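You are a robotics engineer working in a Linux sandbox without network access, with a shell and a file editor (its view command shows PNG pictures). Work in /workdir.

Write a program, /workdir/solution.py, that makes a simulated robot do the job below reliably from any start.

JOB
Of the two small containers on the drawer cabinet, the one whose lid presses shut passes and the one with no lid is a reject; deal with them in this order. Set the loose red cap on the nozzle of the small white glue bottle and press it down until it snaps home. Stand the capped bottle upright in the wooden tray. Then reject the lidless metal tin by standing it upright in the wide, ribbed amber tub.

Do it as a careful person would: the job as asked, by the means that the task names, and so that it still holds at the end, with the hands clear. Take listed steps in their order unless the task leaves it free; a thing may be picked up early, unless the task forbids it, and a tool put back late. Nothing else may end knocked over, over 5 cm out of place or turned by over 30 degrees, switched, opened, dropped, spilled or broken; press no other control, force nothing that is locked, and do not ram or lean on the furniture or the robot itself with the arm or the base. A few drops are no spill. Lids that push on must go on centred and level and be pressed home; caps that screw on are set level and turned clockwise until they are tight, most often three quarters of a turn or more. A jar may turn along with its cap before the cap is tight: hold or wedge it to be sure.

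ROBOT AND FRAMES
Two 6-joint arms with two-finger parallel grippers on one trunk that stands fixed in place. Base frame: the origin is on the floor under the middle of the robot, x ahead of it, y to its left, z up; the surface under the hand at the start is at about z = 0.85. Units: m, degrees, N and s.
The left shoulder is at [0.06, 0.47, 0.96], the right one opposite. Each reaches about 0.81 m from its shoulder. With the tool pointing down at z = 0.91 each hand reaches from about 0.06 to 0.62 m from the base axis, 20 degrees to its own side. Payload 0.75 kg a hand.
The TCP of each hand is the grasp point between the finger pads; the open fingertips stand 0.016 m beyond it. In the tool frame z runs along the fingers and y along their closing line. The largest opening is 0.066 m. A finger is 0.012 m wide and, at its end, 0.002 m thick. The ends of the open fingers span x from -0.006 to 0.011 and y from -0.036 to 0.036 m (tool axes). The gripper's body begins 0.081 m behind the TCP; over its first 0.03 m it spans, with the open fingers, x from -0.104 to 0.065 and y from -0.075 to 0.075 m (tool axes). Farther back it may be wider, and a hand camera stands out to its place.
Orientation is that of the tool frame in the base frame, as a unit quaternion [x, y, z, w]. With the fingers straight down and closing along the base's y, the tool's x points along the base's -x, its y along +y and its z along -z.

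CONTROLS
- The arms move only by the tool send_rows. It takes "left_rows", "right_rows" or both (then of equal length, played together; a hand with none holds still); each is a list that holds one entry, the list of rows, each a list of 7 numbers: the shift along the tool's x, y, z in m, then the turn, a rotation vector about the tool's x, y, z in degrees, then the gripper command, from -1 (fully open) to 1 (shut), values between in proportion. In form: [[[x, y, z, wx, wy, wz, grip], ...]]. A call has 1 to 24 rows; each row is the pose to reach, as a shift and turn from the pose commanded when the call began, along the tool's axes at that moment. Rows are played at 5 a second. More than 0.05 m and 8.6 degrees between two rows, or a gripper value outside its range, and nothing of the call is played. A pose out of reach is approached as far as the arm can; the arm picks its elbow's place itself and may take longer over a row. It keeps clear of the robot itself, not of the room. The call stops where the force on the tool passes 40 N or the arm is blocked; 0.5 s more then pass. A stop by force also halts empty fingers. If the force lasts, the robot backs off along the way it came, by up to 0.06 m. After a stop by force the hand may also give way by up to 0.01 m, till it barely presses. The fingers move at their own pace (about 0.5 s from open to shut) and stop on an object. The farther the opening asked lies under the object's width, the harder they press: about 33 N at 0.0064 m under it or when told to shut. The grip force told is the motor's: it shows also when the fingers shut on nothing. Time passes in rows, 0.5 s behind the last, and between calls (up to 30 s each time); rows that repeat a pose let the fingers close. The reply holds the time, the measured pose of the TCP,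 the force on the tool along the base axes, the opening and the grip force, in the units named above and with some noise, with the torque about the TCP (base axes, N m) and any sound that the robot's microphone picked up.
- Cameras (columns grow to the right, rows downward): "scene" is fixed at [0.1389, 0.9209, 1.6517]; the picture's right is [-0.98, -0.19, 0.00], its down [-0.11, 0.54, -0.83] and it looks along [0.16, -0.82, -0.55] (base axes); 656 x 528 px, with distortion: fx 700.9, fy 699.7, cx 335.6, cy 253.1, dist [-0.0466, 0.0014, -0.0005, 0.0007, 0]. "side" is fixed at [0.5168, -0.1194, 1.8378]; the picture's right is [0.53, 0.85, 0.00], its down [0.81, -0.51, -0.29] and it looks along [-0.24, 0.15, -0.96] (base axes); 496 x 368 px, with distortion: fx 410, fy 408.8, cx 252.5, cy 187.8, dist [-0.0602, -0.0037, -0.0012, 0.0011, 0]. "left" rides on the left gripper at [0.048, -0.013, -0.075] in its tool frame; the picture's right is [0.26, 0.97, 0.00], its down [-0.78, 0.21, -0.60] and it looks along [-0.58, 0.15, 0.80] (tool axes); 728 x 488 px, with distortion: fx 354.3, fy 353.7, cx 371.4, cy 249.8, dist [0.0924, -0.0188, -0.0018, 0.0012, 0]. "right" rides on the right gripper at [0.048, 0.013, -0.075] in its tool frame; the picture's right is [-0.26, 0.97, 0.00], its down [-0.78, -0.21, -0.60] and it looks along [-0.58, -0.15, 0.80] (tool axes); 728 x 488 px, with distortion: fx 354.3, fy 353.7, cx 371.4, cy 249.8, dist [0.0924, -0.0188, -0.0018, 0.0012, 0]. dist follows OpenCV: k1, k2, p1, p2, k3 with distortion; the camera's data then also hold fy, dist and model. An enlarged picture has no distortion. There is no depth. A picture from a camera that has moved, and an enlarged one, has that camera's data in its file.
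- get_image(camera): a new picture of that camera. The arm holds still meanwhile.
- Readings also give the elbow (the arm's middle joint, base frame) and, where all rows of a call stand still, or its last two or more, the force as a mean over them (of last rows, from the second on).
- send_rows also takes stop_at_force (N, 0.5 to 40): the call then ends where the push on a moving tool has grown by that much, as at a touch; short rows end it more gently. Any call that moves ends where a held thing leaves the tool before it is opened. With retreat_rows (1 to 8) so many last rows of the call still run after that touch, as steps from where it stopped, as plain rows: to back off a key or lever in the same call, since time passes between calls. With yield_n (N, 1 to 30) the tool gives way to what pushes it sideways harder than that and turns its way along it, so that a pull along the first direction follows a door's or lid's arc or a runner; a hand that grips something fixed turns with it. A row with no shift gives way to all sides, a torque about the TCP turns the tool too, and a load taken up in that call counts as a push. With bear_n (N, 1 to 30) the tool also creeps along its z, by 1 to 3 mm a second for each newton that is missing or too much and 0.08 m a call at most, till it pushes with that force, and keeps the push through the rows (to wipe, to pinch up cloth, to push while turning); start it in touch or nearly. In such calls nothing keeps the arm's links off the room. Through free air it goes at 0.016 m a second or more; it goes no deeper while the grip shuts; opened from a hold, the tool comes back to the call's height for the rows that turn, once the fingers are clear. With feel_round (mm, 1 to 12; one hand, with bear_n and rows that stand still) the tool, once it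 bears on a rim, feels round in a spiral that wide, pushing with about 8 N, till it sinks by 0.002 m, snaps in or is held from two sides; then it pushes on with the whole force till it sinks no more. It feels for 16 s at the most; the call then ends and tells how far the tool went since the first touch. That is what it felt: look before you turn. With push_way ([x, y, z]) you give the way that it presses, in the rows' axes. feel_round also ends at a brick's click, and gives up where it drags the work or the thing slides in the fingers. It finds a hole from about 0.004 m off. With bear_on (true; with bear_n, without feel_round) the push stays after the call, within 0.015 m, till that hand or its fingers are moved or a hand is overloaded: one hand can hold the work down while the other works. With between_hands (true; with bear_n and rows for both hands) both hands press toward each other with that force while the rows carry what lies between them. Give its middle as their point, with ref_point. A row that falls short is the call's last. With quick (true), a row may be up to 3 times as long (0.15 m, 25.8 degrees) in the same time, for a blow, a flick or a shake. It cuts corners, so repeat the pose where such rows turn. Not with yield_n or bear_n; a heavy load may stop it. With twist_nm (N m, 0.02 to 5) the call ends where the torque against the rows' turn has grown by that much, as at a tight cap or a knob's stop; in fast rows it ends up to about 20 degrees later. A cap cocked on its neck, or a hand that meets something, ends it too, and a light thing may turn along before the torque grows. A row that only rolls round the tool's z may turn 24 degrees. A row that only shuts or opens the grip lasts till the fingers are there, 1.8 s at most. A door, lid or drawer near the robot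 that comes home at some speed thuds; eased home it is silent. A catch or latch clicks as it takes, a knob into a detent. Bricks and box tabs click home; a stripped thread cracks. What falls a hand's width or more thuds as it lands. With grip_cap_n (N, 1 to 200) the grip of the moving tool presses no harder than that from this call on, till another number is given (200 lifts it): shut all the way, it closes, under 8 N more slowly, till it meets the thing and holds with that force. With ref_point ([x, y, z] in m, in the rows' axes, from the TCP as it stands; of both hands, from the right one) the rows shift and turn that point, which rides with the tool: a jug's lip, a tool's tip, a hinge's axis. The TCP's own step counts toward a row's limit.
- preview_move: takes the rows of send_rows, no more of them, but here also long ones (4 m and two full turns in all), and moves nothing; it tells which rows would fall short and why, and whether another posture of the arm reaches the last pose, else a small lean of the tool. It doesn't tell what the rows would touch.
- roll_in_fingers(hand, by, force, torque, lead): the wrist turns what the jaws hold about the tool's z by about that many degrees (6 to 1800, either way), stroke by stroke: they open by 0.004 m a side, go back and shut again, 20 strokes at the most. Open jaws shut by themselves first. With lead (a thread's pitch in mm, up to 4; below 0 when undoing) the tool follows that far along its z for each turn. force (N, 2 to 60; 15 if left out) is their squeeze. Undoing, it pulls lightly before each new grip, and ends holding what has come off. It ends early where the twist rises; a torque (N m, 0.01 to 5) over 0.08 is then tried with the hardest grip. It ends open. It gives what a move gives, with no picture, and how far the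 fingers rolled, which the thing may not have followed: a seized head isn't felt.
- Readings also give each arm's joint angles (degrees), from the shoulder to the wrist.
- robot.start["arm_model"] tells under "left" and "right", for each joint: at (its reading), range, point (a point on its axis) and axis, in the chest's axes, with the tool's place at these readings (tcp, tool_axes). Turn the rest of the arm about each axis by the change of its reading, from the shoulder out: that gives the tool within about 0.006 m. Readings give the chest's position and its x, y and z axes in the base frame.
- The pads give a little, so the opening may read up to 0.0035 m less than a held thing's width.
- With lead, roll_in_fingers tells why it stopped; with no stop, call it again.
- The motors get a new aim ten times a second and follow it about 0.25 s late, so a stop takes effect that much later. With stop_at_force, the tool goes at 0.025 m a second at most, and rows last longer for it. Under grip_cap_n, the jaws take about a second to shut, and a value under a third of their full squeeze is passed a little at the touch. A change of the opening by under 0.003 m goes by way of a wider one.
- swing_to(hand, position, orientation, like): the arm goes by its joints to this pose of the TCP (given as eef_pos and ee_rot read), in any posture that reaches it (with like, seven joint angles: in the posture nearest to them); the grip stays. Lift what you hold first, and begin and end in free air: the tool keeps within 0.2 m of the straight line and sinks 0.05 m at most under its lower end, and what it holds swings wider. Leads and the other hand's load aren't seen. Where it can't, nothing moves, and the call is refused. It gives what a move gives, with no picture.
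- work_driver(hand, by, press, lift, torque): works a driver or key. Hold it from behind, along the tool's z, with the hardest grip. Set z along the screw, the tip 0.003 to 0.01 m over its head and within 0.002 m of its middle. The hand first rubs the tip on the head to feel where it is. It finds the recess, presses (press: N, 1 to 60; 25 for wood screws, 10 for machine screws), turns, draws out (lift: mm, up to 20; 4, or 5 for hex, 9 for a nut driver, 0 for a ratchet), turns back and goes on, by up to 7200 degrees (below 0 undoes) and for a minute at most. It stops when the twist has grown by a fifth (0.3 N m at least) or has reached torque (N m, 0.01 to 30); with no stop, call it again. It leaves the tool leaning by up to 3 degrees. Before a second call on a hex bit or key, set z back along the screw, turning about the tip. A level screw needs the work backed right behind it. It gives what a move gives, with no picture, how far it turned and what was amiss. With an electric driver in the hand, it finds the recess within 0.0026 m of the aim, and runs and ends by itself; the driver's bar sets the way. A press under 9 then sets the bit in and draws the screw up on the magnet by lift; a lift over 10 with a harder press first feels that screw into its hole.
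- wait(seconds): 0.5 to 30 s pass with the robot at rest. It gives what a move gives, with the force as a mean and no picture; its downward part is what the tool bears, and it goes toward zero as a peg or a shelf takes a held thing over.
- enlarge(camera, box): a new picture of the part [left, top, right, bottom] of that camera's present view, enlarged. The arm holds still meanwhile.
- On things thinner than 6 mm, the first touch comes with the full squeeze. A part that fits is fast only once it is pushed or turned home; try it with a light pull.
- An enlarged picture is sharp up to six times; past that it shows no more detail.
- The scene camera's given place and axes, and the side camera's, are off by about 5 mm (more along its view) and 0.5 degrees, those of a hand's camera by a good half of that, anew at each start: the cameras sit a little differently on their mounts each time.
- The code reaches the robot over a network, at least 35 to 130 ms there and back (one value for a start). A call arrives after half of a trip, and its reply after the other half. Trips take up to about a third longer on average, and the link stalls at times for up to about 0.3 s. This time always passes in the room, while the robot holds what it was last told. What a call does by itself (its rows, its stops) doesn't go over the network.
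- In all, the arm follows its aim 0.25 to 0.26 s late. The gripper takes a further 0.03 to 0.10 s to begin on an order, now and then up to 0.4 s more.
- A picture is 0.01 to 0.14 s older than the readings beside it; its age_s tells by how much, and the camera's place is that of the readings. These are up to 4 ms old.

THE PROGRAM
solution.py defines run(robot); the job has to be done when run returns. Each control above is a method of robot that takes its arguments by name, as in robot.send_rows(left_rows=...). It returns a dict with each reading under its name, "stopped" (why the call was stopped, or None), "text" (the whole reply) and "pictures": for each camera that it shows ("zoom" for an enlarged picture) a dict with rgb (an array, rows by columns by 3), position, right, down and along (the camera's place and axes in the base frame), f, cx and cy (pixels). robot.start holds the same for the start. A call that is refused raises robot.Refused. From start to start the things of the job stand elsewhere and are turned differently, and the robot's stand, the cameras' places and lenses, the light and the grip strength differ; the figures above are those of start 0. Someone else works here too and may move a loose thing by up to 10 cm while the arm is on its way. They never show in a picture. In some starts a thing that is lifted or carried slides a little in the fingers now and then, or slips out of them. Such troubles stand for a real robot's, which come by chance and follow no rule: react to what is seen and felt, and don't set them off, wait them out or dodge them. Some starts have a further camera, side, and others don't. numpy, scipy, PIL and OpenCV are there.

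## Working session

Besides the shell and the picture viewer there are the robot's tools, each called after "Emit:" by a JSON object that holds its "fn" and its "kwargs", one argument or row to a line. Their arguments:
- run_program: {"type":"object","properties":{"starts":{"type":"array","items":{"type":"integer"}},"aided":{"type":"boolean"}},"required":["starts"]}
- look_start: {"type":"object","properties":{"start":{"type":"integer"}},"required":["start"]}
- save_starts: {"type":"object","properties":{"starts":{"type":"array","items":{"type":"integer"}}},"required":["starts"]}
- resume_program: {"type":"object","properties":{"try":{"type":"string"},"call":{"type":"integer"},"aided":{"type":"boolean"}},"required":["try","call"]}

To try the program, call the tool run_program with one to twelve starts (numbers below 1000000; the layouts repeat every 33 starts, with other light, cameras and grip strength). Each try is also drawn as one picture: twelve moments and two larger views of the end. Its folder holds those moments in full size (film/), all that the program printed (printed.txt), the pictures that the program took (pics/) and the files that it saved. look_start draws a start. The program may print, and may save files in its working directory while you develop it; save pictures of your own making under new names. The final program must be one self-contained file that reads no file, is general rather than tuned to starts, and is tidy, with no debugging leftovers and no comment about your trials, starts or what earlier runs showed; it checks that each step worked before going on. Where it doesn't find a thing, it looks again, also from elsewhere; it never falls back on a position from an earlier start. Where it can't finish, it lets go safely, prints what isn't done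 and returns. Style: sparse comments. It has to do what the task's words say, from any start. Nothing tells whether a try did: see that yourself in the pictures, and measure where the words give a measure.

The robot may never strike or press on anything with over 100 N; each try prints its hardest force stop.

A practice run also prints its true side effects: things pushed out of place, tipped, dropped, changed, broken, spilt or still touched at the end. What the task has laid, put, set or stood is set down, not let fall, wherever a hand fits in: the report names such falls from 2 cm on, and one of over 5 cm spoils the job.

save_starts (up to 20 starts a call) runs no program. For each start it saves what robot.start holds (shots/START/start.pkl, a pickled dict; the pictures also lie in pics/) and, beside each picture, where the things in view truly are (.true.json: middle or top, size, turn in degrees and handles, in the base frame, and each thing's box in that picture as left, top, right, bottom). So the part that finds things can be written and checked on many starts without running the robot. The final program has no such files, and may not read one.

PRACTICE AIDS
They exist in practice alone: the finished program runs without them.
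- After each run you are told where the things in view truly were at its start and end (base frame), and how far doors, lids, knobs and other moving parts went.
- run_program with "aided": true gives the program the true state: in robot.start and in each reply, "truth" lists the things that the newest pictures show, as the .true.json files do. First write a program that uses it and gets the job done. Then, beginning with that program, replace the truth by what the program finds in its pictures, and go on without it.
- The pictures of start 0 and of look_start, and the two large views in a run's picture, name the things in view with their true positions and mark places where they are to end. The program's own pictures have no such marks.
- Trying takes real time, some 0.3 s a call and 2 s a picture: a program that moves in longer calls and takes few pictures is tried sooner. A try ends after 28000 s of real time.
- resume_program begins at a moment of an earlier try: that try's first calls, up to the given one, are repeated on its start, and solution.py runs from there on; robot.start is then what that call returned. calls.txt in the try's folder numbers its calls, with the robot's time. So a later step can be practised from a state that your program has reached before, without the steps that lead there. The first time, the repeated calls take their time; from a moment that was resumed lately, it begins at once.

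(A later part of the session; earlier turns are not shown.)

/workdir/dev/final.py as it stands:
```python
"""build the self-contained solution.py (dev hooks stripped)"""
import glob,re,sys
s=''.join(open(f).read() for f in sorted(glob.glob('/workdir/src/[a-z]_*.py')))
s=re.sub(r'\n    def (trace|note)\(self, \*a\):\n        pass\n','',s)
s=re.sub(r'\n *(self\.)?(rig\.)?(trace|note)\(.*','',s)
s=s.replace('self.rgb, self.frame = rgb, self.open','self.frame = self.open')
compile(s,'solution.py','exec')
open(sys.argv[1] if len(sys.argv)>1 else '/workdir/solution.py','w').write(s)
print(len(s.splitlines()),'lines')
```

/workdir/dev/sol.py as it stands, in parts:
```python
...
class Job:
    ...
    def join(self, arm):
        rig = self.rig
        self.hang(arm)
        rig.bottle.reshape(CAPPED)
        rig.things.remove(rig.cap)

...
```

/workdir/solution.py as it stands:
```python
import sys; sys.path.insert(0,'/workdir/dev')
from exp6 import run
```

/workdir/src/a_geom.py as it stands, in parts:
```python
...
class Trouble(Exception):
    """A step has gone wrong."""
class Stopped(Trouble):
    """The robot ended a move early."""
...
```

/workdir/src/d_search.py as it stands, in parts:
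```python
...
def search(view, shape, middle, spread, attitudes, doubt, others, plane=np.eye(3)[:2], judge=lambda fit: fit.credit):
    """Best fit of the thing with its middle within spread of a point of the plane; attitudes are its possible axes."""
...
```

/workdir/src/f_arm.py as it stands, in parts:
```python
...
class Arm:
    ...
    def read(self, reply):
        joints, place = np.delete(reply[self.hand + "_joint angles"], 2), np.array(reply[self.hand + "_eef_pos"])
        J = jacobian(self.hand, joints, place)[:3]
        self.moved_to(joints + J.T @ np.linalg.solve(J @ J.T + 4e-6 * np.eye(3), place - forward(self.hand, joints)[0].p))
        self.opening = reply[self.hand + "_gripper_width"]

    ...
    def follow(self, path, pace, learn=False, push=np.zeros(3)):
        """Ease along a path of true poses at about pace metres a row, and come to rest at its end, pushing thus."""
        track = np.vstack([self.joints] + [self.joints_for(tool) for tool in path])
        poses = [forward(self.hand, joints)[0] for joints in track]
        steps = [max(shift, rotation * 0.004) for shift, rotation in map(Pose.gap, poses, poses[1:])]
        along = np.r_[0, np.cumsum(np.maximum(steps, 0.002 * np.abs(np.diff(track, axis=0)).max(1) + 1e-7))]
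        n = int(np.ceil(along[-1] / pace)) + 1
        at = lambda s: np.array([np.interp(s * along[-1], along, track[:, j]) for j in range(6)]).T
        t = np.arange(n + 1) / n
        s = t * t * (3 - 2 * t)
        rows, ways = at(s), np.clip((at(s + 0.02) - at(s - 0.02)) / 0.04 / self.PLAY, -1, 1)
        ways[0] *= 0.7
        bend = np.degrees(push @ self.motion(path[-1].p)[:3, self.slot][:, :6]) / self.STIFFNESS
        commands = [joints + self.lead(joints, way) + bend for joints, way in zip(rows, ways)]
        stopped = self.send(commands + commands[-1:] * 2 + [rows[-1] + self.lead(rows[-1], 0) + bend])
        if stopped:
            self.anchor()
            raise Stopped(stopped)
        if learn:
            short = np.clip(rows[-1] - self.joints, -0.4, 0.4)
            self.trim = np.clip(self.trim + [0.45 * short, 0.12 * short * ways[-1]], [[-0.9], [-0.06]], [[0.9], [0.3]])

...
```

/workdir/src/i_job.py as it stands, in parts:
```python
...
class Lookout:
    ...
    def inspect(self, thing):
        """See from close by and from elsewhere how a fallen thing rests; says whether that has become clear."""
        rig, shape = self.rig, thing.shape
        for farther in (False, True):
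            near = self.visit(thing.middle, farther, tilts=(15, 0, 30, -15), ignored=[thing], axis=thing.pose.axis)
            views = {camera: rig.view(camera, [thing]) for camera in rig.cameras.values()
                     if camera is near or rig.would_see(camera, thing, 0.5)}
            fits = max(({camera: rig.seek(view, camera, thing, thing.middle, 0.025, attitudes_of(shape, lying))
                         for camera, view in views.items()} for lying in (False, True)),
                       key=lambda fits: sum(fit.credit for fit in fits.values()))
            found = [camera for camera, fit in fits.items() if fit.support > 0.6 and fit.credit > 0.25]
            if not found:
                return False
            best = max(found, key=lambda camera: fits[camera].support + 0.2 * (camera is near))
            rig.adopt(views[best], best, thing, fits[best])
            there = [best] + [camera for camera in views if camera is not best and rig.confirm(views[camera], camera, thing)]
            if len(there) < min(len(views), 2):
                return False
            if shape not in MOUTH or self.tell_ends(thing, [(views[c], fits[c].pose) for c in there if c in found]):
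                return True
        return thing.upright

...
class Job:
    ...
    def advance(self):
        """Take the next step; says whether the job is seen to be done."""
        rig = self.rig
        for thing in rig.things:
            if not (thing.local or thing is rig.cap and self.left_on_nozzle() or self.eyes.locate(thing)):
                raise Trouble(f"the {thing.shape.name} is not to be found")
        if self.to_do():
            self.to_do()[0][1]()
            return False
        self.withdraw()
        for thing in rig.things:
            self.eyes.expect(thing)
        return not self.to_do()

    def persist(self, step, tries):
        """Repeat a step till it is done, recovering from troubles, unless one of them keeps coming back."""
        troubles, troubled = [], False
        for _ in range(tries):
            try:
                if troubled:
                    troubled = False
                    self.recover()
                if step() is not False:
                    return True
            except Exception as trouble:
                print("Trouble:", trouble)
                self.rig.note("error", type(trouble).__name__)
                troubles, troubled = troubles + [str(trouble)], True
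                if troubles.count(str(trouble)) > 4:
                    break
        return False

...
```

View /workdir/v/a.png

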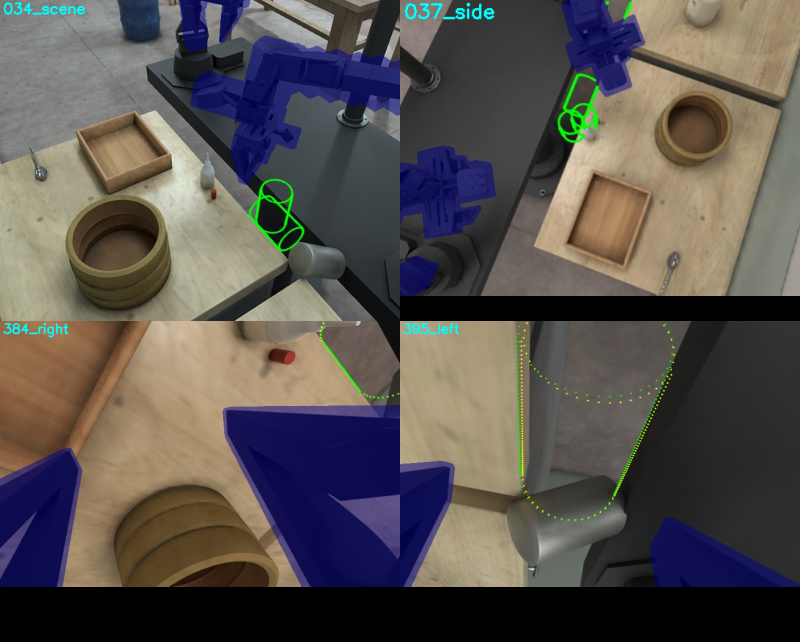

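```bash
cd /workdir; cat > dev/t_insp.py <<'E'
import re,glob,numpy as np
for d in sorted(glob.glob('/workdir/runs/*/log.txt')):
    if int(d.split('/')[-2][:3])<34: continue
    fits=None
    for l in open(d):
        if '>> inspect' in l: fits={}; name=l.split()[3]
        m=re.match(r'\s+\[(\d+)\] (\w+) f(\d+) (\w+) s([\d.]+)/([\d.]+) c([-\d.]+) v([\d.]+)',l)
        if m and fits is not None:
            s,f,c,v=map(float,m.groups()[4:8]); r=lambda x,a,b: min(max((x-a)/(b-a),0),1)
            cr=s*r(c,0,.6)*r(v,.1,.6)*r(f,.1,.4)
            if s>.6 and cr>.25: fits[m[2]]=max(fits.get(m[2],(0,0,0)),(f,s,v))
        if '<< inspect' in l:
            e=re.search(name+r'\[(.*?)\]',l); e=np.linalg.norm(np.array(e[1].split(),float)) if e else -1
            if fits: print(d.split('/')[-2],name,l.split()[4],f'err{e:.0f}',' '.join(f'{k[:2]}:{v[1]}/{v[0]}' for k,v in fits.items()))
            fits=None
E
python dev/t_insp.py; grep -n "def find_bench" -A28 src/d_search.py; ls dev/t_*; grep -n "BENCH_HALF\|on_bench" src/*.py
```

```text
034_start104 tin True err832 ri:0.84/0.34 sc:0.65/0.36
038_start149 tin True err3 sc:0.8/0.74 si:0.8/0.73 le:0.85/0.73
039_start119 tin True err4 le:0.88/0.76 sc:0.78/0.64
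039_start171 tin True err2 sc:0.83/0.78 le:0.81/0.72
039_start177 tin True err6 sc:0.92/0.83 le:0.87/0.67
039_start99 bottle True err4 sc:0.78/0.72 ri:0.79/0.73
043_start57 tin True err2 sc:0.89/0.57 si:0.84/0.76 le:0.81/0.72
044_start119 tin True err4 si:0.9/0.74 le:0.89/0.77 sc:0.82/0.67
044_start177 tin True err3 si:0.88/0.72 le:0.93/0.79
044_start26 tin True err2 si:0.89/0.77 le:0.82/0.75
044_start26 tin True err2 si:0.82/0.69 le:0.88/0.78
044_start57 tin True err1 sc:0.9/0.71 si:0.88/0.69 le:0.83/0.69
044_start57 tin True err1 si:0.91/0.8 le:0.75/0.62
044_start57 tin True err1 si:0.87/0.72 le:0.88/0.7
044_start57 tin True err144 si:0.86/0.56 ri:0.79/0.23
045_start119 tin True err3 sc:0.79/0.74 si:0.8/0.72 le:0.91/0.79
045_start177 tin True err4 sc:0.91/0.83 si:0.88/0.72
045_start26 tin True err2 si:0.82/0.7 le:0.84/0.72
045_start57 tin True err3 si:0.91/0.67 le:0.73/0.64
047_start205 tin True err2 sc:0.91/0.7 si:0.65/0.56 le:0.83/0.63
047_start216 tin True err4 sc:0.83/0.58 si:0.88/0.77 le:0.75/0.67
047_start216 tin True err4 sc:0.81/0.51 si:0.96/0.84 le:0.86/0.71
048_start212 bottle True err9 sc:0.8/0.72 si:0.95/0.87 ri:0.68/0.59
050_start231 tin False err439 si:0.67/0.43
050_start231 tin False err440 si:0.71/0.39
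050_start231 tin False err145 sc:0.61/0.4
050_start231 tin False err642 ri:0.76/0.46
050_start231 tin True err102 le:0.68/0.3 sc:0.82/0.35
050_start232 tin True err7 sc:0.94/0.72 si:0.83/0.64 le:0.9/0.8
154:def find_bench(views):
155-    """The middle of the cabinet's top; the hands' cameras, whose places are known less well, only choose among edges."""
156-    middle = BENCH.copy()
157-    for axis in (0, 1):
158-        middles = BENCH[axis] + np.arange(-0.15, 0.15, 0.003)
159-        scores = {camera: bench_edges(view, axis, middles) for camera, view in views.items()}
160-        total = sum(0.5 * maximum_filter(score, 21) if camera.arm else score for camera, score in scores.items())
161-        middle[axis] = middles[gaussian_filter(total, 1.5).argmax()]
162-    return middle
163-
164-
165-def find_fingers(view, tool, opening):
166-    """Where the camera sees its own open fingers, which are dark against whatever lies behind them."""
167-    fingers = Fingers(opening)
168-    points, normals = fingers.edges(tool.inv()(view.pose.p))
169-    normals = unit((normals @ tool.R.T @ view.pose.R)[:, :2])
170-    shifts = block(*[np.arange(-11, 11.1, 1) * MM] * 3)
171-    pixels = view.project(tool(points)[None] + shifts[:, None])
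172-    light = view.colour[..., 2]
173-    step = np.clip(view.sample(light, pixels + 3 * normals) - view.sample(light, pixels - 3 * normals), -0.1, 0.5)
174-    shift = shifts[((step * view.sees(pixels)).mean(1) - 150 * (shifts ** 2).sum(1)).argmax()]
175-    return refine(view, fingers, tool.shifted(shift), freedom(0.004, 0.3), 0.0012)
dev/t_66.py
dev/t_al.py
dev/t_al2.py
dev/t_al3.py
dev/t_al4.py
dev/t_al5.py
dev/t_b2.py
dev/t_bench.py
dev/t_big.py
dev/t_cam.py
dev/t_cam2.py
dev/t_dry.py
dev/t_e4.py
dev/t_e5.py
dev/t_edge.py
dev/t_edge2.py
dev/t_edge3.py
dev/t_edge4.py
dev/t_edge5.py
dev/t_end.py
dev/t_end2.py
dev/t_end2c.py
dev/t_end3.py
dev/t_end4.py
dev/t_end5.py
dev/t_end6.py
dev/t_end7.py
dev/t_fall.py
dev/t_fing.py
dev/t_first.py
dev/t_hand.py
dev/t_insp.py
dev/t_j.py
dev/t_j2.py
dev/t_land.py
dev/t_model.py
dev/t_mv.py
dev/t_off.py
dev/t_plan.py
dev/t_plan2.py
dev/t_plan3.py
dev/t_q.py
dev/t_r.py
dev/t_search.py
dev/t_show.py
dev/t_slide.py
dev/t_slip.py
dev/t_stiff.py
dev/t_stop.py
dev/t_sv.py
dev/t_sv2.py
dev/t_tr.py
dev/t_tr3.py
dev/t_tr4.py
dev/t_tray.py
dev/t_tray2.py
dev/t_tub.py
dev/t_z.py
src/b_shapes.py:135:BENCH, BENCH_HALF = np.array([0.55, -0.06, TABLE]), np.array([0.26, 0.3])
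src/d_search.py:141:    along = BENCH[1 - axis] + np.linspace(-1, 1, 100) * BENCH_HALF[1 - axis]
src/d_search.py:144:        lines = [view.project(block(middles + way * (BENCH_HALF[axis] + beyond), along, (TABLE,))[:, order])
src/g_rig.py:161:    def on_bench(self, points):
src/g_rig.py:163:        return (BENCH_HALF - np.abs(points - self.bench)[..., :2]).min(-1)
src/g_rig.py:167:        corner = self.bench + [0.08 - BENCH_HALF[0], BENCH_HALF[1] + 0.1, 0.2]
src/g_rig.py:209:        half = BENCH_HALF + 0.03
src/i_job.py:20:            self.spot(views[scene], scene, thing, rig.bench, BENCH_HALF + 0.01, False)
src/i_job.py:105:        everywhere = (rig.bench, BENCH_HALF + 0.12)
src/i_job.py:166:                if room > 0.012 and rig.on_bench(hull).min() > 0.025:
```

```bash
cd /workdir; sed 's/<34: continue/>=34: continue/' dev/t_insp.py > /tmp/t.py; python /tmp/t.py | head -40; sed -n 1,40p src/a_geom.py; grep -h "STOPPED" runs/04*/log.txt | sed 's/\[[0-9]*\]//; s/[0-9]\+/N/g' | sort | uniq -c; grep -hE " cap s(0\.[7-9]|1\.0)" runs/04[789]*/log.txt | awk '{split($5,a,"/"); print $2, (substr($3,2)>700?"zoom":"whole"), a[2]}' | sort | awk '{k=$1" "$2; v[k]=v[k]" "$3; n[k]++} END{for(k in v){split(v[k],a," "); print k, n[k], a[1], a[int(n[k]*.1)+1], a[int(n[k]/2)+1]}}'
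```

```text
025_start0 tin True err1 sc:0.93/0.86 si:0.9/0.77 le:0.88/0.79
025_start10 tin True err5 si:0.92/0.79
025_start12 tin False err8 sc:0.9/0.6 si:0.81/0.59 ri:0.64/0.54
025_start12 tin False err8 sc:0.89/0.59 si:0.82/0.59 ri:0.64/0.55
025_start12 tin False err8 sc:0.89/0.56 si:0.82/0.58 ri:0.62/0.55
025_start12 tin False err8 sc:0.89/0.56 si:0.83/0.59 ri:0.68/0.62
025_start12 tin False err8 sc:0.89/0.59 si:0.81/0.6 ri:0.67/0.58
025_start12 tin True err8 sc:0.91/0.67 si:0.81/0.58 ri:0.86/0.45
025_start12 cap True err8 sc:0.96/0.88 si:0.99/0.9 ri:0.65/0.49
025_start2 tin True err5 si:0.82/0.68 le:0.87/0.78 sc:0.93/0.74
025_start9 tin True err4 sc:0.86/0.67 le:0.89/0.69 ri:0.87/0.54 si:0.9/0.71
026_start2 cap True err2 le:1.0/0.87 si:1.0/0.9
026_start3 bottle True err1 ri:0.75/0.68 sc:0.78/0.7 le:0.78/0.73
026_start4 cap True err4 sc:1.0/0.86 si:0.89/0.84 ri:0.99/0.86 le:0.75/0.69
026_start9 tin True err4 sc:0.93/0.83 ri:0.89/0.6 si:0.89/0.79
027_start2 cap True err8 le:0.96/0.88 si:0.96/0.9 ri:0.82/0.74
027_start4 cap True err4 sc:1.0/0.86 si:0.87/0.81 le:0.72/0.65 ri:0.99/0.86
027_start6 cap True err7 si:1.0/0.89 le:0.9/0.75 sc:0.96/0.83
"""Cap the glue bottle, stand it in the tray, then stand the open tin in the tub."""
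from functools import lru_cache

import cv2
import numpy as np
from scipy.linalg import eigvalsh
from scipy.ndimage import gaussian_filter, maximum_filter
from scipy.spatial.transform import Rotation

MM = 1e-3
TABLE = 0.85
UP = np.array([0.0, 0.0, 1.0])
SIDE = {"left": -1, "right": 1}


class Trouble(Exception):
    """A step has gone wrong."""


class Stopped(Trouble):
    """The robot ended a move early."""


# ---------------------------------------------------------------- geometry

def unit(v):
    return v / np.maximum(np.linalg.norm(v, axis=-1, keepdims=True), 1e-12)


def turn(vector):
    return Rotation.from_rotvec(vector).as_matrix()


def rotvec(R):
    return Rotation.from_matrix(R).as_rotvec()


def rot_y(a):
    c, s = np.cos(a), np.sin(a)
    return np.array([[c, 0, s], [0, 1, 0], [-s, 0, c]])
     18  STOPPED stopped in row N (left hand): the held thing left the tool; the commanded pose is now the measured one
scene zoom 9 0.63 0.63 0.86
scene whole 87 0.62 0.74 0.85
side whole 38 0.77 0.84 0.84
right zoom 13 0.83 0.90 0.94
right whole 309 0.47 0.84 0.86
left zoom 41 0.90 0.92 0.93
left whole 149 0.57 0.83 0.89
```

```bash
cd /workdir; python - <<'E'
def sub(p,a,b):
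    s=open(p).read(); assert s.count(a)==1,(p,a); open(p,'w').write(s.replace(a,b))
sub('src/a_geom.py','''    """A step has gone wrong."""
''','''    """A step has gone wrong; the job is given up once the same trouble has come as often as its patience."""
    patience = 5
''')
sub('src/a_geom.py','''    """The robot ended a move early."""
''','''    """The robot ended a move early."""


class Blocked(Stopped):
    patience = 3


class Missing(Trouble):
    patience = 2
''')
sub('src/f_arm.py','''            raise Stopped(stopped)
''','''            raise Stopped("the held thing has slipped out") if "left the tool" in stopped else Blocked("the arm is held up")
''')
sub('src/i_job.py','''raise Trouble(f"the {thing.shape.name} is not to be found")''','''raise Missing(f"the {thing.shape.name} is not to be found")''')
sub('src/i_job.py','''if troubles.count(str(trouble)) > 4:''','''if troubles.count(str(trouble)) >= getattr(trouble, "patience", Trouble.patience):''')
sub('src/i_job.py','''            if not found:
                return False
            best''','''            if not any(fits[camera].firm > 0.52 for camera in found):
                return False
            best''')
E
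python dev/final.py; grep -n "note\|trace\|truth\|open(\|pickle\|import" solution.py; awk 'length>130' solution.py | wc -l; awk '{print length}' solution.py | sort -n | tail -1; python -m pyflakes solution.py 2>&1 | head; grep -h "left the tool" runs/050_start23[1256]/log.txt | head -5; sed -n 1,30p dev/t_dry.py
```

```text
1969 lines
2:from functools import lru_cache
4:import cv2
5:import numpy as np
6:from scipy.linalg import eigvalsh
7:from scipy.ndimage import gaussian_filter, maximum_filter
8:from scipy.spatial.transform import Rotation
0
130
python3.13: No module named pyflakes
[29] Trouble: the held thing left the tool
[39] Trouble: the held thing left the tool
[29] Trouble: the held thing left the tool
[26] Trouble: the held thing left the tool
"""t_dry.py a b: kinematic dry run of the whole job; k>=23 moves the tin (k>=200: also cap and bottle) by up to 10 cm"""
from viz import *; import time,sol,sys
args=sys.argv[1:]; sys.argv=['x',str(sol.REACH)]
from t_plan import world
def one(k):
    rng=np.random.default_rng(k); job,rig=world(k%23); t0=time.time(); H=job.hands; steps=[]; worst=[1,'']; stage=['']
    for thing in ([rig.tin] if 23<=k<200 else [[rig.cap],[rig.bottle]][k%2] if k>=200 else []):
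        p0=thing.pose.p
        while 1:
            a=rng.uniform(0,7); rig.put(thing,Pose(p0+rng.uniform(.04,.1)*np.array([np.cos(a),np.sin(a),0])),.001); hull=thing.pose(thing.shape.hull())
            if min(o.distance(p.inv()(hull)).min() for o,p in rig.others(thing))>0.01 and rig.on_bench(hull).min()>0.005 and rig.floor(thing,thing.middle)==TABLE: break
        steps.append(f'{thing.shape.name}{(thing.middle*1e3)[:2].round()}')
    def follow(arm,path,pace,learn=False,push=None):
        q0=arm.joints
        for t in path:
            arm.joints=arm.joints_for(t)
            if pace>.01:
                c=job.plan.clearance(arm,t,arm.opening,(),job.plan.load(arm))
                if c<worst[0] and t.p[2]>0.93: worst[:]=c,len(steps)
    def opening(arm,o,**kw):
        arm.grip=float(np.clip(1-2*o/FULL_OPEN,-1,1)); arm.opening=min(o,FULL_OPEN) if o else width[0]
    width=[0]; pick=H.pick
    def p(t,arm,grip,tool): width[0]=grip.width; steps.append(f'{t.shape.name}:{arm.hand[0]}{angle(grip.held.axis,-UP):.0f}'); pick(t,arm,grip,tool)
    def press(arm,goal): job.plan.slide(arm,goal(SEAT)); rig.heard='snap'
    Arm.follow,Arm.set_opening,H.pick,job.press=follow,opening,p,press
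    H.touch_down=lambda t,goal:(job.plan.slide(t.arm,goal(0)),H.release(t))
    job.eyes.expect=job.eyes.keep_track=job.watch_capping=lambda *a:None; job.eyes.verify=lambda *a:True; rig.call=lambda *a,**k:None
    sol.print=lambda *a: steps.append('!'+str(a[-1])[9:40])
    ok=job.persist(job.advance,12)
    return f'{k:3d} '+('' if ok else 'FAIL ')+' '.join(steps[:9])+f' gap {worst[0]*1e3:.0f}@{worst[1]} {time.time()-t0:.0f}s'
```

Emit:
{"fn": "run_program", "kwargs": {
  "starts": [1000,1001,1002,1003,1004,1005,1006,1007,1008,1009]
}}

```text
start 1000: the program ran to its end; ended at 247 s after 140 calls; force stops 0; side effects: none; picture: runs/051_start1000/film.png
truly, at the start (base frame, m): labelled thin-glue bottle middle [0.367, -0.056, 0.902], turned -69.0 degrees; wooden tray top [0.53, -0.251, 0.858], turned 88.0 degrees; swab tin middle [0.403, 0.12, 0.9], turned 95.0 degrees; wax tub top [0.583, 0.066, 0.862], turned 15.0 degrees; nozzle cap middle [0.41, -0.011, 0.862], turned 90.0 degrees; wooden tray middle [0.53, -0.251, 0.875], turned 90.0 degrees; amber glue tub middle [0.583, 0.066, 0.907], turned 15.0 degrees; lid middle [0.53, 0.37, 1.033], turned -100.0 degrees; wood-glue bottle middle [0.53, 0.37, 0.944], turned -100.0 degrees; top abrasives cabinet drawer middle [0.521, -0.13, 0.719], slid to 0.0 (shut 0.0, open 0.385)
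truly, at the end (base frame, m): labelled thin-glue bottle middle [0.532, -0.251, 0.91], turned -98.0 degrees; wooden tray top [0.53, -0.251, 0.858], turned 88.0 degrees; swab tin middle [0.585, 0.065, 0.912], turned 105.0 degrees; wax tub top [0.583, 0.066, 0.862], turned 15.0 degrees; lid middle [0.53, 0.37, 1.033], turned -100.0 degrees; nozzle cap middle [0.532, -0.251, 0.953], turned 61.0 degrees; wood-glue bottle middle [0.53, 0.37, 0.944], turned -100.0 degrees; wooden tray middle [0.53, -0.251, 0.875], turned 90.0 degrees
truly, parts that move: top abrasives cabinet drawer slides from 0 (shut) to 385 (open) mm: 0 at the start, 0 to 0 on the way, 0 at the end; second abrasives cabinet drawer slides from 0 (shut) to 385 (open) mm: 0 at the start, 0 to 0 on the way, 0 at the end

start 1001: the program ran to its end; ended at 175 s after 97 calls; force stops 0; side effects: none; picture: runs/051_start1001/film.png
truly, at the start (base frame, m): labelled thin-glue bottle middle [0.438, 0.088, 0.902], turned 109.0 degrees; wooden tray top [0.48, -0.218, 0.858], turned 88.0 degrees; swab tin middle [0.357, 0.118, 0.9], turned 142.0 degrees; wax tub top [0.603, 0.011, 0.862], turned 98.0 degrees; nozzle cap middle [0.36, 0.022, 0.862], turned 90.0 degrees; wooden tray middle [0.48, -0.218, 0.875], turned 90.0 degrees; lid middle [0.48, 0.37, 1.033], turned -100.0 degrees; wood-glue bottle middle [0.48, 0.37, 0.944], turned -100.0 degrees; amber glue tub middle [0.603, 0.011, 0.907], turned 98.0 degrees; top abrasives cabinet drawer middle [0.471, -0.13, 0.719], slid to 0.0 (shut 0.0, open 0.385)
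truly, at the end (base frame, m): labelled thin-glue bottle middle [0.479, -0.216, 0.91], turned 79.0 degrees; wooden tray top [0.48, -0.218, 0.858], turned 88.0 degrees; swab tin middle [0.607, 0.01, 0.912], turned 137.0 degrees; wax tub top [0.603, 0.011, 0.862], turned 98.0 degrees; nozzle cap middle [0.479, -0.216, 0.953], turned 56.0 degrees; wood-glue bottle middle [0.48, 0.37, 0.944], turned -100.0 degrees; wooden tray middle [0.48, -0.218, 0.875], turned 90.0 degrees
truly, parts that move: top abrasives cabinet drawer slides from 0 (shut) to 385 (open) mm: 0 at the start, 0 to 0 on the way, 0 at the end; second abrasives cabinet drawer slides from 0 (shut) to 385 (open) mm: 0 at the start, 0 to 0 on the way, 0 at the end

start 1002: the program ran to its end; ended at 184 s after 102 calls; force stops 0; side effects: none; picture: runs/051_start1002/film.png
truly, at the start (base frame, m): labelled thin-glue bottle middle [0.324, -0.072, 0.902], turned -36.0 degrees; wooden tray top [0.524, -0.24, 0.858], turned 88.0 degrees; swab tin middle [0.303, 0.131, 0.9], turned 15.0 degrees; wax tub top [0.545, 0.007, 0.862], turned 179.0 degrees; nozzle cap middle [0.404, 0.0, 0.862], turned 90.0 degrees; amber glue tub middle [0.545, 0.007, 0.907], turned 179.0 degrees; wooden tray middle [0.524, -0.24, 0.875], turned 90.0 degrees; lid middle [0.48, 0.42, 1.033], turned -100.0 degrees; wood-glue bottle middle [0.48, 0.42, 0.944], turned -100.0 degrees; top abrasives cabinet drawer middle [0.471, -0.08, 0.719], slid to 0.0 (shut 0.0, open 0.385)
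truly, at the end (base frame, m): labelled thin-glue bottle middle [0.526, -0.239, 0.91], turned -66.0 degrees; wooden tray top [0.524, -0.24, 0.858], turned 88.0 degrees; swab tin middle [0.548, 0.007, 0.912], turned 24.0 degrees; wax tub top [0.545, 0.007, 0.862], turned 178.0 degrees; lid middle [0.48, 0.42, 1.033], turned -100.0 degrees; nozzle cap middle [0.526, -0.239, 0.953], turned 90.0 degrees; wood-glue bottle middle [0.48, 0.42, 0.944], turned -100.0 degrees; wooden tray middle [0.524, -0.24, 0.875], turned 90.0 degrees
truly, parts that move: top abrasives cabinet drawer slides from 0 (shut) to 385 (open) mm: 0 at the start, 0 to 0 on the way, 0 at the end; second abrasives cabinet drawer slides from 0 (shut) to 385 (open) mm: 0 at the start, 0 to 0 on the way, 0 at the end

start 1003: the program ran to its end; ended at 216 s after 127 calls; force stops 0; side effects: none; picture: runs/051_start1003/film.png
truly, at the start (base frame, m): labelled thin-glue bottle middle [0.31, 0.054, 0.902], turned 38.0 degrees; wooden tray top [0.48, -0.201, 0.858], turned 88.0 degrees; swab tin middle [0.317, 0.141, 0.9], turned -1.0 degrees; wax tub top [0.517, 0.088, 0.862], turned -129.0 degrees; nozzle cap middle [0.36, 0.039, 0.862], turned 90.0 degrees; amber glue tub middle [0.517, 0.088, 0.907], turned -129.0 degrees; lid middle [0.48, 0.42, 1.033], turned -100.0 degrees; wooden tray middle [0.48, -0.201, 0.875], turned 90.0 degrees; wood-glue bottle middle [0.48, 0.42, 0.944], turned -100.0 degrees; top abrasives cabinet drawer middle [0.471, -0.08, 0.719], slid to 0.0 (shut 0.0, open 0.385)
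truly, at the end (base frame, m): labelled thin-glue bottle middle [0.479, -0.199, 0.91], turned 7.0 degrees; wooden tray top [0.48, -0.201, 0.858], turned 88.0 degrees; swab tin middle [0.518, 0.088, 0.912], turned 9.0 degrees; wax tub top [0.517, 0.088, 0.862], turned -129.0 degrees; nozzle cap middle [0.479, -0.199, 0.953], turned 41.0 degrees; lid middle [0.48, 0.42, 1.033], turned -100.0 degrees; wooden tray middle [0.48, -0.201, 0.875], turned 90.0 degrees; wood-glue bottle middle [0.48, 0.42, 0.944], turned -100.0 degrees; amber glue tub middle [0.517, 0.088, 0.907], turned -129.0 degrees
truly, parts that move: top abrasives cabinet drawer slides from 0 (shut) to 385 (open) mm: 0 at the start, 0 to 0 on the way, 0 at the end; second abrasives cabinet drawer slides from 0 (shut) to 385 (open) mm: 0 at the start, 0 to 0 on the way, 0 at the end
Trouble: there is no room at the cap

start 1004: the program ran to its end; ended at 173 s after 98 calls; force stops 0; side effects: none; picture: runs/051_start1004/film.png
truly, at the start (base frame, m): labelled thin-glue bottle middle [0.577, 0.04, 0.902], turned -136.0 degrees; wooden tray top [0.53, -0.137, 0.858], turned 88.0 degrees; swab tin middle [0.377, 0.207, 0.9], turned -50.0 degrees; wax tub top [0.56, 0.191, 0.862], turned -92.0 degrees; nozzle cap middle [0.41, 0.103, 0.862], turned 90.0 degrees; lid middle [0.53, 0.47, 1.033], turned -100.0 degrees; amber glue tub middle [0.56, 0.191, 0.907], turned -92.0 degrees; wood-glue bottle middle [0.53, 0.47, 0.944], turned -100.0 degrees; wooden tray middle [0.53, -0.137, 0.875], turned 90.0 degrees
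truly, at the end (base frame, m): labelled thin-glue bottle middle [0.508, -0.115, 0.91], turned -147.0 degrees; wooden tray top [0.53, -0.137, 0.858], turned 88.0 degrees; swab tin middle [0.563, 0.189, 0.912], turned -36.0 degrees; wax tub top [0.56, 0.191, 0.862], turned -92.0 degrees; nozzle cap middle [0.508, -0.115, 0.953], turned 3.0 degrees; lid middle [0.53, 0.47, 1.033], turned -100.0 degrees
truly, parts that move: top abrasives cabinet drawer slides from 0 (shut) to 385 (open) mm: 0 at the start, 0 to 0 on the way, 0 at the end; second abrasives cabinet drawer slides from 0 (shut) to 385 (open) mm: 0 at the start, 0 to 0 on the way, 0 at the end

start 1005: the program ran to its end; ended at 176 s after 101 calls; force stops 0; side effects: none; picture: runs/051_start1005/film.png
truly, at the start (base frame, m): labelled thin-glue bottle middle [0.37, -0.089, 0.902], turned 34.0 degrees; wooden tray top [0.417, -0.24, 0.858], turned 88.0 degrees; swab tin middle [0.305, 0.155, 0.9], turned -109.0 degrees; wax tub top [0.547, 0.061, 0.862], turned -65.0 degrees; nozzle cap middle [0.297, 0.0, 0.862], turned 90.0 degrees; wooden tray middle [0.417, -0.24, 0.875], turned 90.0 degrees; amber glue tub middle [0.547, 0.061, 0.907], turned -65.0 degrees; lid middle [0.48, 0.42, 1.033], turned -100.0 degrees; wood-glue bottle middle [0.48, 0.42, 0.944], turned -100.0 degrees
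truly, at the end (base frame, m): labelled thin-glue bottle middle [0.421, -0.239, 0.91], turned 13.0 degrees; wooden tray top [0.417, -0.24, 0.858], turned 88.0 degrees; swab tin middle [0.548, 0.058, 0.912], turned -98.0 degrees; wax tub top [0.547, 0.061, 0.862], turned -65.0 degrees; nozzle cap middle [0.421, -0.239, 0.953], turned 60.0 degrees; wooden tray middle [0.417, -0.24, 0.875], turned 90.0 degrees; lid middle [0.48, 0.42, 1.033], turned -100.0 degrees; wood-glue bottle middle [0.48, 0.42, 0.944], turned -100.0 degrees
truly, parts that move: top abrasives cabinet drawer slides from 0 (shut) to 385 (open) mm: 0 at the start, 0 to 0 on the way, 0 at the end; second abrasives cabinet drawer slides from 0 (shut) to 385 (open) mm: 0 at the start, 0 to 0 on the way, 0 at the end

start 1006: the program ran to its end; ended at 789 s after 316 calls; force stops 0; side effects: none; picture: runs/051_start1006/film.png
truly, at the start (base frame, m): labelled thin-glue bottle middle [0.422, -0.07, 0.902], turned 24.0 degrees; wooden tray top [0.592, -0.19, 0.858], turned 88.0 degrees; swab tin middle [0.4, 0.172, 0.9], turned 4.0 degrees; wax tub top [0.668, 0.154, 0.862], turned 141.0 degrees; nozzle cap middle [0.472, 0.05, 0.862], turned 90.0 degrees; wooden tray middle [0.592, -0.19, 0.875], turned 90.0 degrees; lid middle [0.53, 0.47, 1.033], turned -100.0 degrees; amber glue tub middle [0.668, 0.154, 0.907], turned 141.0 degrees
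truly, at the end (base frame, m): labelled thin-glue bottle middle [0.595, -0.188, 0.91], turned 4.0 degrees; wooden tray top [0.592, -0.19, 0.858], turned 88.0 degrees; swab tin middle [0.668, 0.153, 0.912], turned -163.0 degrees; wax tub top [0.668, 0.154, 0.862], turned 141.0 degrees
truly, parts that move: top abrasives cabinet drawer slides from 0 (shut) to 385 (open) mm: 0 at the start, 0 to 0 on the way, 0 at the end; second abrasives cabinet drawer slides from 0 (shut) to 385 (open) mm: 0 at the start, 0 to 0 on the way, 0 at the end
Trouble: the held thing has slipped out
Trouble: the tin is not to be found
Trouble: the held thing has slipped out

start 1007: the program ran to its end; ended at 188 s after 106 calls; force stops 0; side effects: none; picture: runs/051_start1007/film.png
truly, at the start (base frame, m): labelled thin-glue bottle middle [0.446, -0.074, 0.902], turned -108.0 degrees; wooden tray top [0.532, -0.24, 0.858], turned 88.0 degrees; swab tin middle [0.439, 0.117, 0.9], turned -141.0 degrees; wax tub top [0.644, 0.035, 0.862], turned 140.0 degrees; nozzle cap middle [0.412, 0.0, 0.862], turned 90.0 degrees; wooden tray middle [0.532, -0.24, 0.875], turned 90.0 degrees; lid middle [0.48, 0.42, 1.033], turned -100.0 degrees; amber glue tub middle [0.644, 0.035, 0.907], turned 140.0 degrees; top abrasives cabinet drawer middle [0.471, -0.08, 0.719], slid to 0.0 (shut 0.0, open 0.385); wood-glue bottle middle [0.48, 0.42, 0.944], turned -100.0 degrees
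truly, at the end (base frame, m): labelled thin-glue bottle middle [0.534, -0.24, 0.91], turned -128.0 degrees; wooden tray top [0.532, -0.24, 0.858], turned 88.0 degrees; swab tin middle [0.635, 0.044, 0.912], turned -150.0 degrees; wax tub top [0.644, 0.035, 0.862], turned 141.0 degrees; nozzle cap middle [0.534, -0.24, 0.953], turned 30.0 degrees; wood-glue bottle middle [0.48, 0.42, 0.944], turned -100.0 degrees; wooden tray middle [0.532, -0.24, 0.875], turned 90.0 degrees
truly, parts that move: top abrasives cabinet drawer slides from 0 (shut) to 385 (open) mm: 0 at the start, 0 to 0 on the way, 0 at the end; second abrasives cabinet drawer slides from 0 (shut) to 385 (open) mm: 0 at the start, 0 to 0 on the way, 0 at the end

start 1008: the program ran to its end; ended at 197 s after 109 calls; force stops 0; side effects: none; picture: runs/051_start1008/film.png
truly, at the start (base frame, m): labelled thin-glue bottle middle [0.432, -0.124, 0.902], turned 8.0 degrees; wooden tray top [0.56, -0.29, 0.858], turned 88.0 degrees; swab tin middle [0.407, 0.113, 0.9], turned -125.0 degrees; wax tub top [0.65, 0.069, 0.862], turned -77.0 degrees; nozzle cap middle [0.44, -0.05, 0.862], turned 90.0 degrees; lid middle [0.48, 0.37, 1.033], turned -100.0 degrees; wood-glue bottle middle [0.48, 0.37, 0.944], turned -100.0 degrees; amber glue tub middle [0.65, 0.069, 0.907], turned -77.0 degrees
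truly, at the end (base frame, m): labelled thin-glue bottle middle [0.563, -0.29, 0.91], turned -13.0 degrees; wooden tray top [0.56, -0.29, 0.858], turned 88.0 degrees; swab tin middle [0.652, 0.07, 0.912], turned -124.0 degrees; wax tub top [0.651, 0.069, 0.862], turned -77.0 degrees; lid middle [0.48, 0.37, 1.033], turned -100.0 degrees; wood-glue bottle middle [0.48, 0.37, 0.944], turned -100.0 degrees; nozzle cap middle [0.563, -0.29, 0.953], turned 49.0 degrees
truly, parts that move: top abrasives cabinet drawer slides from 0 (shut) to 385 (open) mm: 0 at the start, 0 to 0 on the way, 0 at the end; second abrasives cabinet drawer slides from 0 (shut) to 385 (open) mm: 0 at the start, 0 to 0 on the way, 0 at the end

start 1009: the program ran to its end; ended at 227 s after 138 calls; force stops 0; side effects: none; picture: runs/051_start1009/film.png
truly, at the start (base frame, m): labelled thin-glue bottle middle [0.365, -0.028, 0.902], turned -53.0 degrees; wooden tray top [0.546, -0.19, 0.858], turned 88.0 degrees; swab tin middle [0.373, 0.195, 0.9], turned -36.0 degrees; wax tub top [0.64, 0.16, 0.862], turned -164.0 degrees; nozzle cap middle [0.426, 0.05, 0.862], turned 90.0 degrees; lid middle [0.48, 0.47, 1.033], turned -100.0 degrees; wooden tray middle [0.546, -0.19, 0.875], turned 90.0 degrees; wood-glue bottle middle [0.48, 0.47, 0.944], turned -100.0 degrees; amber glue tub middle [0.64, 0.16, 0.907], turned -164.0 degrees; top abrasives cabinet drawer middle [0.471, -0.03, 0.719], slid to 0.0 (shut 0.0, open 0.385)
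truly, at the end (base frame, m): labelled thin-glue bottle middle [0.545, -0.192, 0.91], turned -83.0 degrees; wooden tray top [0.546, -0.19, 0.858], turned 88.0 degrees; swab tin middle [0.642, 0.156, 0.912], turned -9.0 degrees; wax tub top [0.64, 0.16, 0.862], turned -164.0 degrees; lid middle [0.48, 0.47, 1.033], turned -100.0 degrees; nozzle cap middle [0.545, -0.192, 0.953], turned 51.0 degrees; wood-glue bottle middle [0.48, 0.47, 0.944], turned -100.0 degrees
truly, parts that move: top abrasives cabinet drawer slides from 0 (shut) to 385 (open) mm: 0 at the start, 0 to 0 on the way, 0 at the end; second abrasives cabinet drawer slides from 0 (shut) to 385 (open) mm: 0 at the start, 0 to 0 on the way, 0 at the end
Trouble: the tin has been moved
```

View /workdir/runs/051_start1006/film.png

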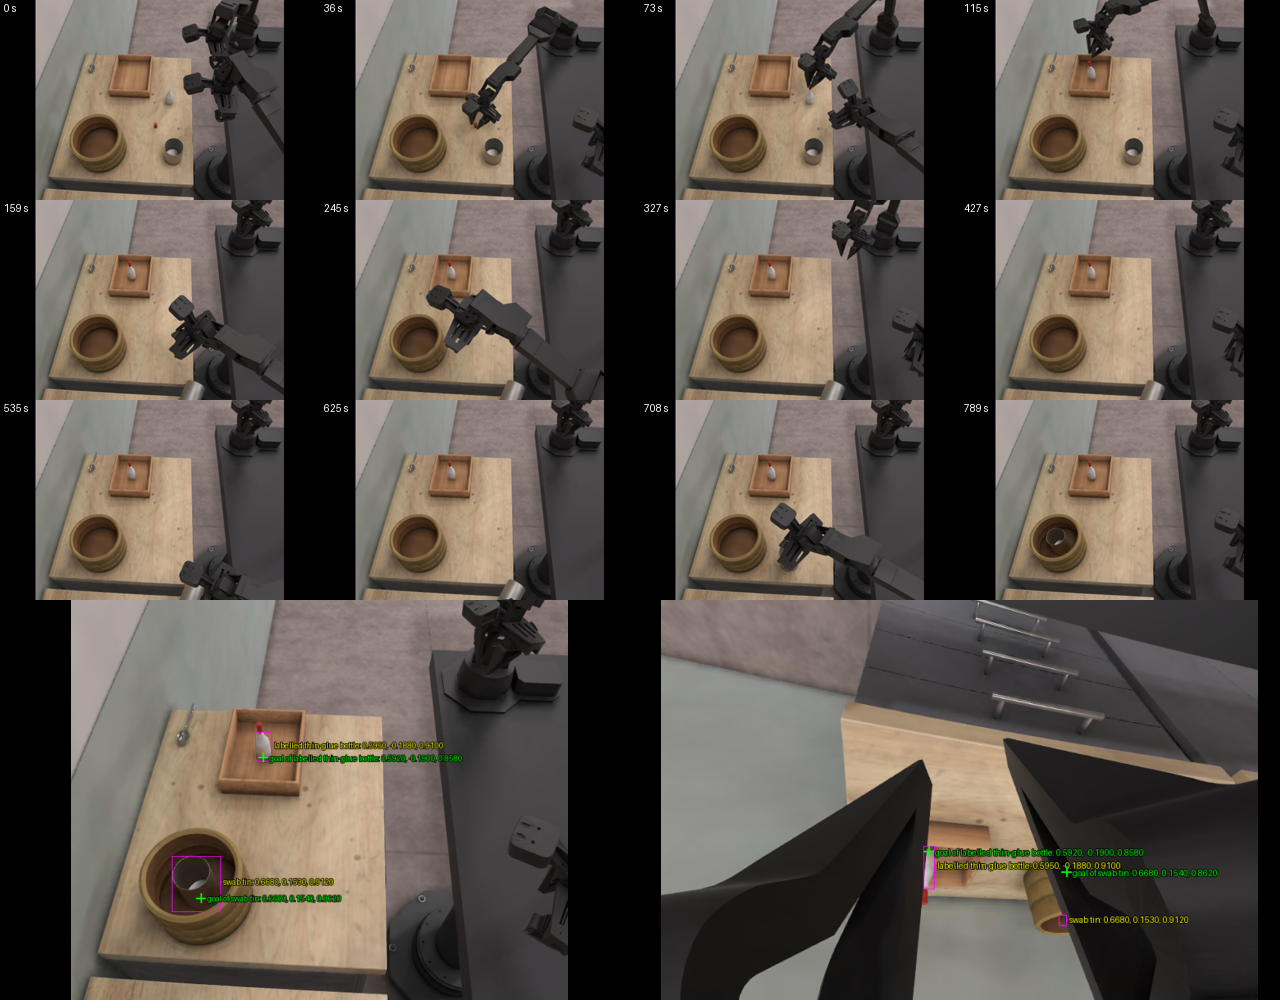

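```bash
cd /workdir; cp solution.py dev/fallback_051.py; ls runs/051_start1006; ls runs/051_start1006/pics | wc -l; ls runs/051_start1006/pics | grep png | tr '\n' ' ' | cut -c1-2500; echo; awk '{printf "%s:%s:%s ", $1,$2,substr($4,1,4)}' runs/051_start1006/calls.txt | cut -c900-5000
```

```text
calls.txt
film
film.png
pics
printed.txt
solution.py
352
000_left.png 000_right.png 000_scene.png 000_side.png 003_zoom.png 004_zoom.png 006_zoom.png 007_zoom.png 009_zoom.png 013_right.png 014_zoom.png 017_right.png 018_zoom.png 022_zoom.png 030_zoom.png 034_zoom.png 038_right.png 040_left.png 041_zoom.png 043_zoom.png 044_zoom.png 045_zoom.png 046_zoom.png 050_zoom.png 051_zoom.png 052_zoom.png 053_zoom.png 063_zoom.png 070_zoom.png 071_right.png 072_zoom.png 075_zoom.png 077_zoom.png 084_zoom.png 089_left.png 090_zoom.png 093_left.png 094_zoom.png 100_zoom.png 104_zoom.png 107_zoom.png 113_scene.png 114_zoom.png 115_zoom.png 118_zoom.png 119_zoom.png 120_zoom.png 121_side.png 123_zoom.png 125_zoom.png 126_zoom.png 127_zoom.png 128_zoom.png 130_left.png 131_right.png 134_left.png 135_scene.png 136_zoom.png 137_zoom.png 140_left.png 141_scene.png 142_zoom.png 144_zoom.png 145_zoom.png 146_zoom.png 147_zoom.png 151_right.png 152_scene.png 153_zoom.png 154_zoom.png 158_left.png 159_scene.png 160_zoom.png 161_zoom.png 165_right.png 166_scene.png 167_zoom.png 171_zoom.png 172_zoom.png 173_zoom.png 176_right.png 177_scene.png 178_zoom.png 179_zoom.png 183_left.png 184_scene.png 185_zoom.png 187_zoom.png 188_zoom.png 189_zoom.png 190_zoom.png 194_right.png 195_scene.png 196_zoom.png 199_zoom.png 200_zoom.png 201_zoom.png 202_zoom.png 206_right.png 207_scene.png 208_zoom.png 211_zoom.png 212_zoom.png 213_zoom.png 214_zoom.png 217_scene.png 218_zoom.png 219_side.png 220_zoom.png 221_zoom.png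 222_left.png 223_zoom.png 225_right.png 227_left.png 228_scene.png 229_zoom.png 231_zoom.png 232_zoom.png 233_zoom.png 234_zoom.png 236_zoom.png 237_zoom.png 238_zoom.png 242_zoom.png 243_zoom.png 246_left.png 247_zoom.png 249_left.png 250_zoom.png 254_zoom.png 257_zoom.png 259_zoom.png 261_zoom.png 264_zoom.png 268_zoom.png 271_zoom.png 275_zoom.png 276_left.png 279_zoom.png 281_zoom.png 288_left.png 289_zoom.png 291_left.png 292_zoom.png 293_zoom.png 294_zoom.png 298_zoom.png 301_zoom.png 304_zoom.png 309_scene.png 310_zoom.png 311_zoom.png 312_side.png 313_zoom.png 315_zoom.png 316_zoom.png 317_zoom.png 320_left.png 321_zoom.png 323_left.png 324_zoom.png 325_zoom.png 326_zoom.png 331_zoom.png 334_zoom.png 337_zoom.png 341_zoom.png 342_left.png 343_zoom.png 345_zoom.png 347_zoom.png 352_zoom.png 356_zoom.png 357_zoom.png 358_zoom.png 359_zoom.png 

29.7:get_ 71:131.4:enla 72:133.9:send 73:134.0:get_ 74:135.2:enla 75:136.5:send 76:139.0:send 77:140.8:send 78:142.5:send 79:142.6:enla 80:145.4:send 81:147.2:send 82:147.3:enla 83:148.7:send 84:151.1:send 85:151.1:enla 86:154.5:send 87:155.2:swin 88:157.8:wait 89:159.1:send 90:159.2:get_ 91:162.7:enla 92:169.1:enla 93:173.6:send 94:173.7:enla 95:173.8:enla 96:173.8:enla 97:184.1:get_ 98:188.0:enla 99:193.3:send 100:193.3:enla 101:193.4:enla 102:193.5:enla 103:205.6:enla 104:206.2:get_ 105:210.8:get_ 106:219.2:send 107:219.3:get_ 108:228.5:get_ 109:233.7:enla 110:240.5:enla 111:244.7:send 112:244.7:get_ 113:250.6:get_ 114:254.7:enla 115:259.9:send 116:259.9:enla 117:260.0:enla 118:260.1:enla 119:271.3:enla 120:275.6:send 121:280.2:send 122:280.2:get_ 123:283.6:get_ 124:286.8:enla 125:291.5:enla 126:296.6:send 127:300.0:send 128:300.0:get_ 129:308.4:get_ 130:311.9:enla 131:319.3:enla 132:323.4:send 133:326.9:send 134:327.0:get_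 135:332.1:get_ 136:341.4:enla 137:345.9:send 138:349.7:send 139:349.8:enla 140:349.9:enla 141:349.9:enla 142:362.2:send 143:365.6:send 144:365.6:get_ 145:372.8:get_ 146:378.3:enla 147:386.0:enla 148:390.1:send 149:395.0:send 150:395.0:get_ 151:401.6:get_ 152:404.7:enla 153:409.3:send 154:409.3:enla 155:409.4:enla 156:409.5:enla 157:422.4:enla 158:426.6:send 159:431.4:send 160:431.4:get_ 161:435.2:get_ 162:438.5:enla 163:443.9:send 164:447.9:send 165:448.0:enla 166:448.1:enla 167:448.1:enla 168:459.6:enla 169:464.4:send 170:469.2:send 171:469.3:get_ 172:474.3:get_ 173:478.8:enla 174:484.4:send 175:488.2:send 176:488.3:enla 177:488.4:enla 178:488.4:enla 179:500.6:enla 180:503.7:wait 181:503.7:get_ 182:507.5:enla 183:515.0:get_ 184:520.0:enla 185:525.2:enla 186:526.0:get_ 187:535.1:enla 188:535.9:get_ 189:545.5:send 190:545.6:get_ 191:554.9:get_ 192:559.4:enla 193:563.4:send 194:563.5:enla 195:563.5:enla 196:563.6:enla 197:577.9:enla 198:580.6:send 199:580.7:enla 200:580.7:enla 201:580.8:enla 202:592.9:send 203:597.1:send 204:597.2:enla 205:597.2:enla 206:609.4:send 207:613.2:send 208:613.3:get_ 209:614.3:enla 210:616.8:send 211:616.8:get_ 212:617.0:enla 213:618.2:send 214:621.0:send 215:622.7:send 216:622.8:enla 217:625.0:send 218:625.1:enla 219:627.5:send 220:627.5:enla 221:630.0:send 222:630.0:enla 223:632.9:send 224:634.6:send 225:634.7:enla 226:636.7:send 227:638.5:send 228:640.2:send 229:640.3:enla 230:641.7:send 231:644.1:send 232:644.1:enla 233:648.1:send 234:653.5:send 235:656.7:send 236:656.8:enla 237:656.9:get_ 238:658.8:send 239:658.9:enla 240:660.7:send 241:660.8:enla 242:663.1:send 243:665.1:send 244:666.2:send 245:669.4:send 246:677.7:send 247:678.6:send 248:678.7:get_ 249:681.5:enla 250:684.0:send 251:684.0:get_ 252:685.6:enla 253:686.5:enla 254:687.6:enla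 255:688.9:send 256:691.4:send 257:693.2:send 258:693.2:enla 259:696.1:send 260:696.1:enla 261:697.6:send 262:700.0:send 263:700.0:enla 264:703.4:send 265:704.2:swin 266:706.7:wait 267:708.1:send 268:708.1:get_ 269:710.6:enla 270:715.2:enla 271:715.9:get_ 272:716.8:enla 273:720.1:send 274:720.2:enla 275:720.3:enla 276:720.3:enla 277:729.8:send 278:732.5:send 279:732.6:get_ 280:734.2:enla 281:736.7:send 282:736.7:get_ 283:739.0:enla 284:739.7:enla 285:741.0:enla 286:742.3:send 287:745.0:send 288:746.7:send 289:746.8:enla 290:749.6:send 291:751.4:send 292:751.4:enla 293:752.9:send 294:755.2:send 295:755.3:enla 296:759.4:send 297:763.7:send 298:765.5:send 299:765.5:enla 300:765.6:get_ 301:765.8:enla 302:767.9:send 303:767.9:enla 304:772.4:send 305:772.4:enla 306:774.7:send 307:776.6:send 308:777.8:send 309:780.8:send 310:780.9:enla 311:786.4:send 312:788.4:send 313:788.5:enla 314:788.7:enla 315:788.8:enla 316:789.0:enla 
```

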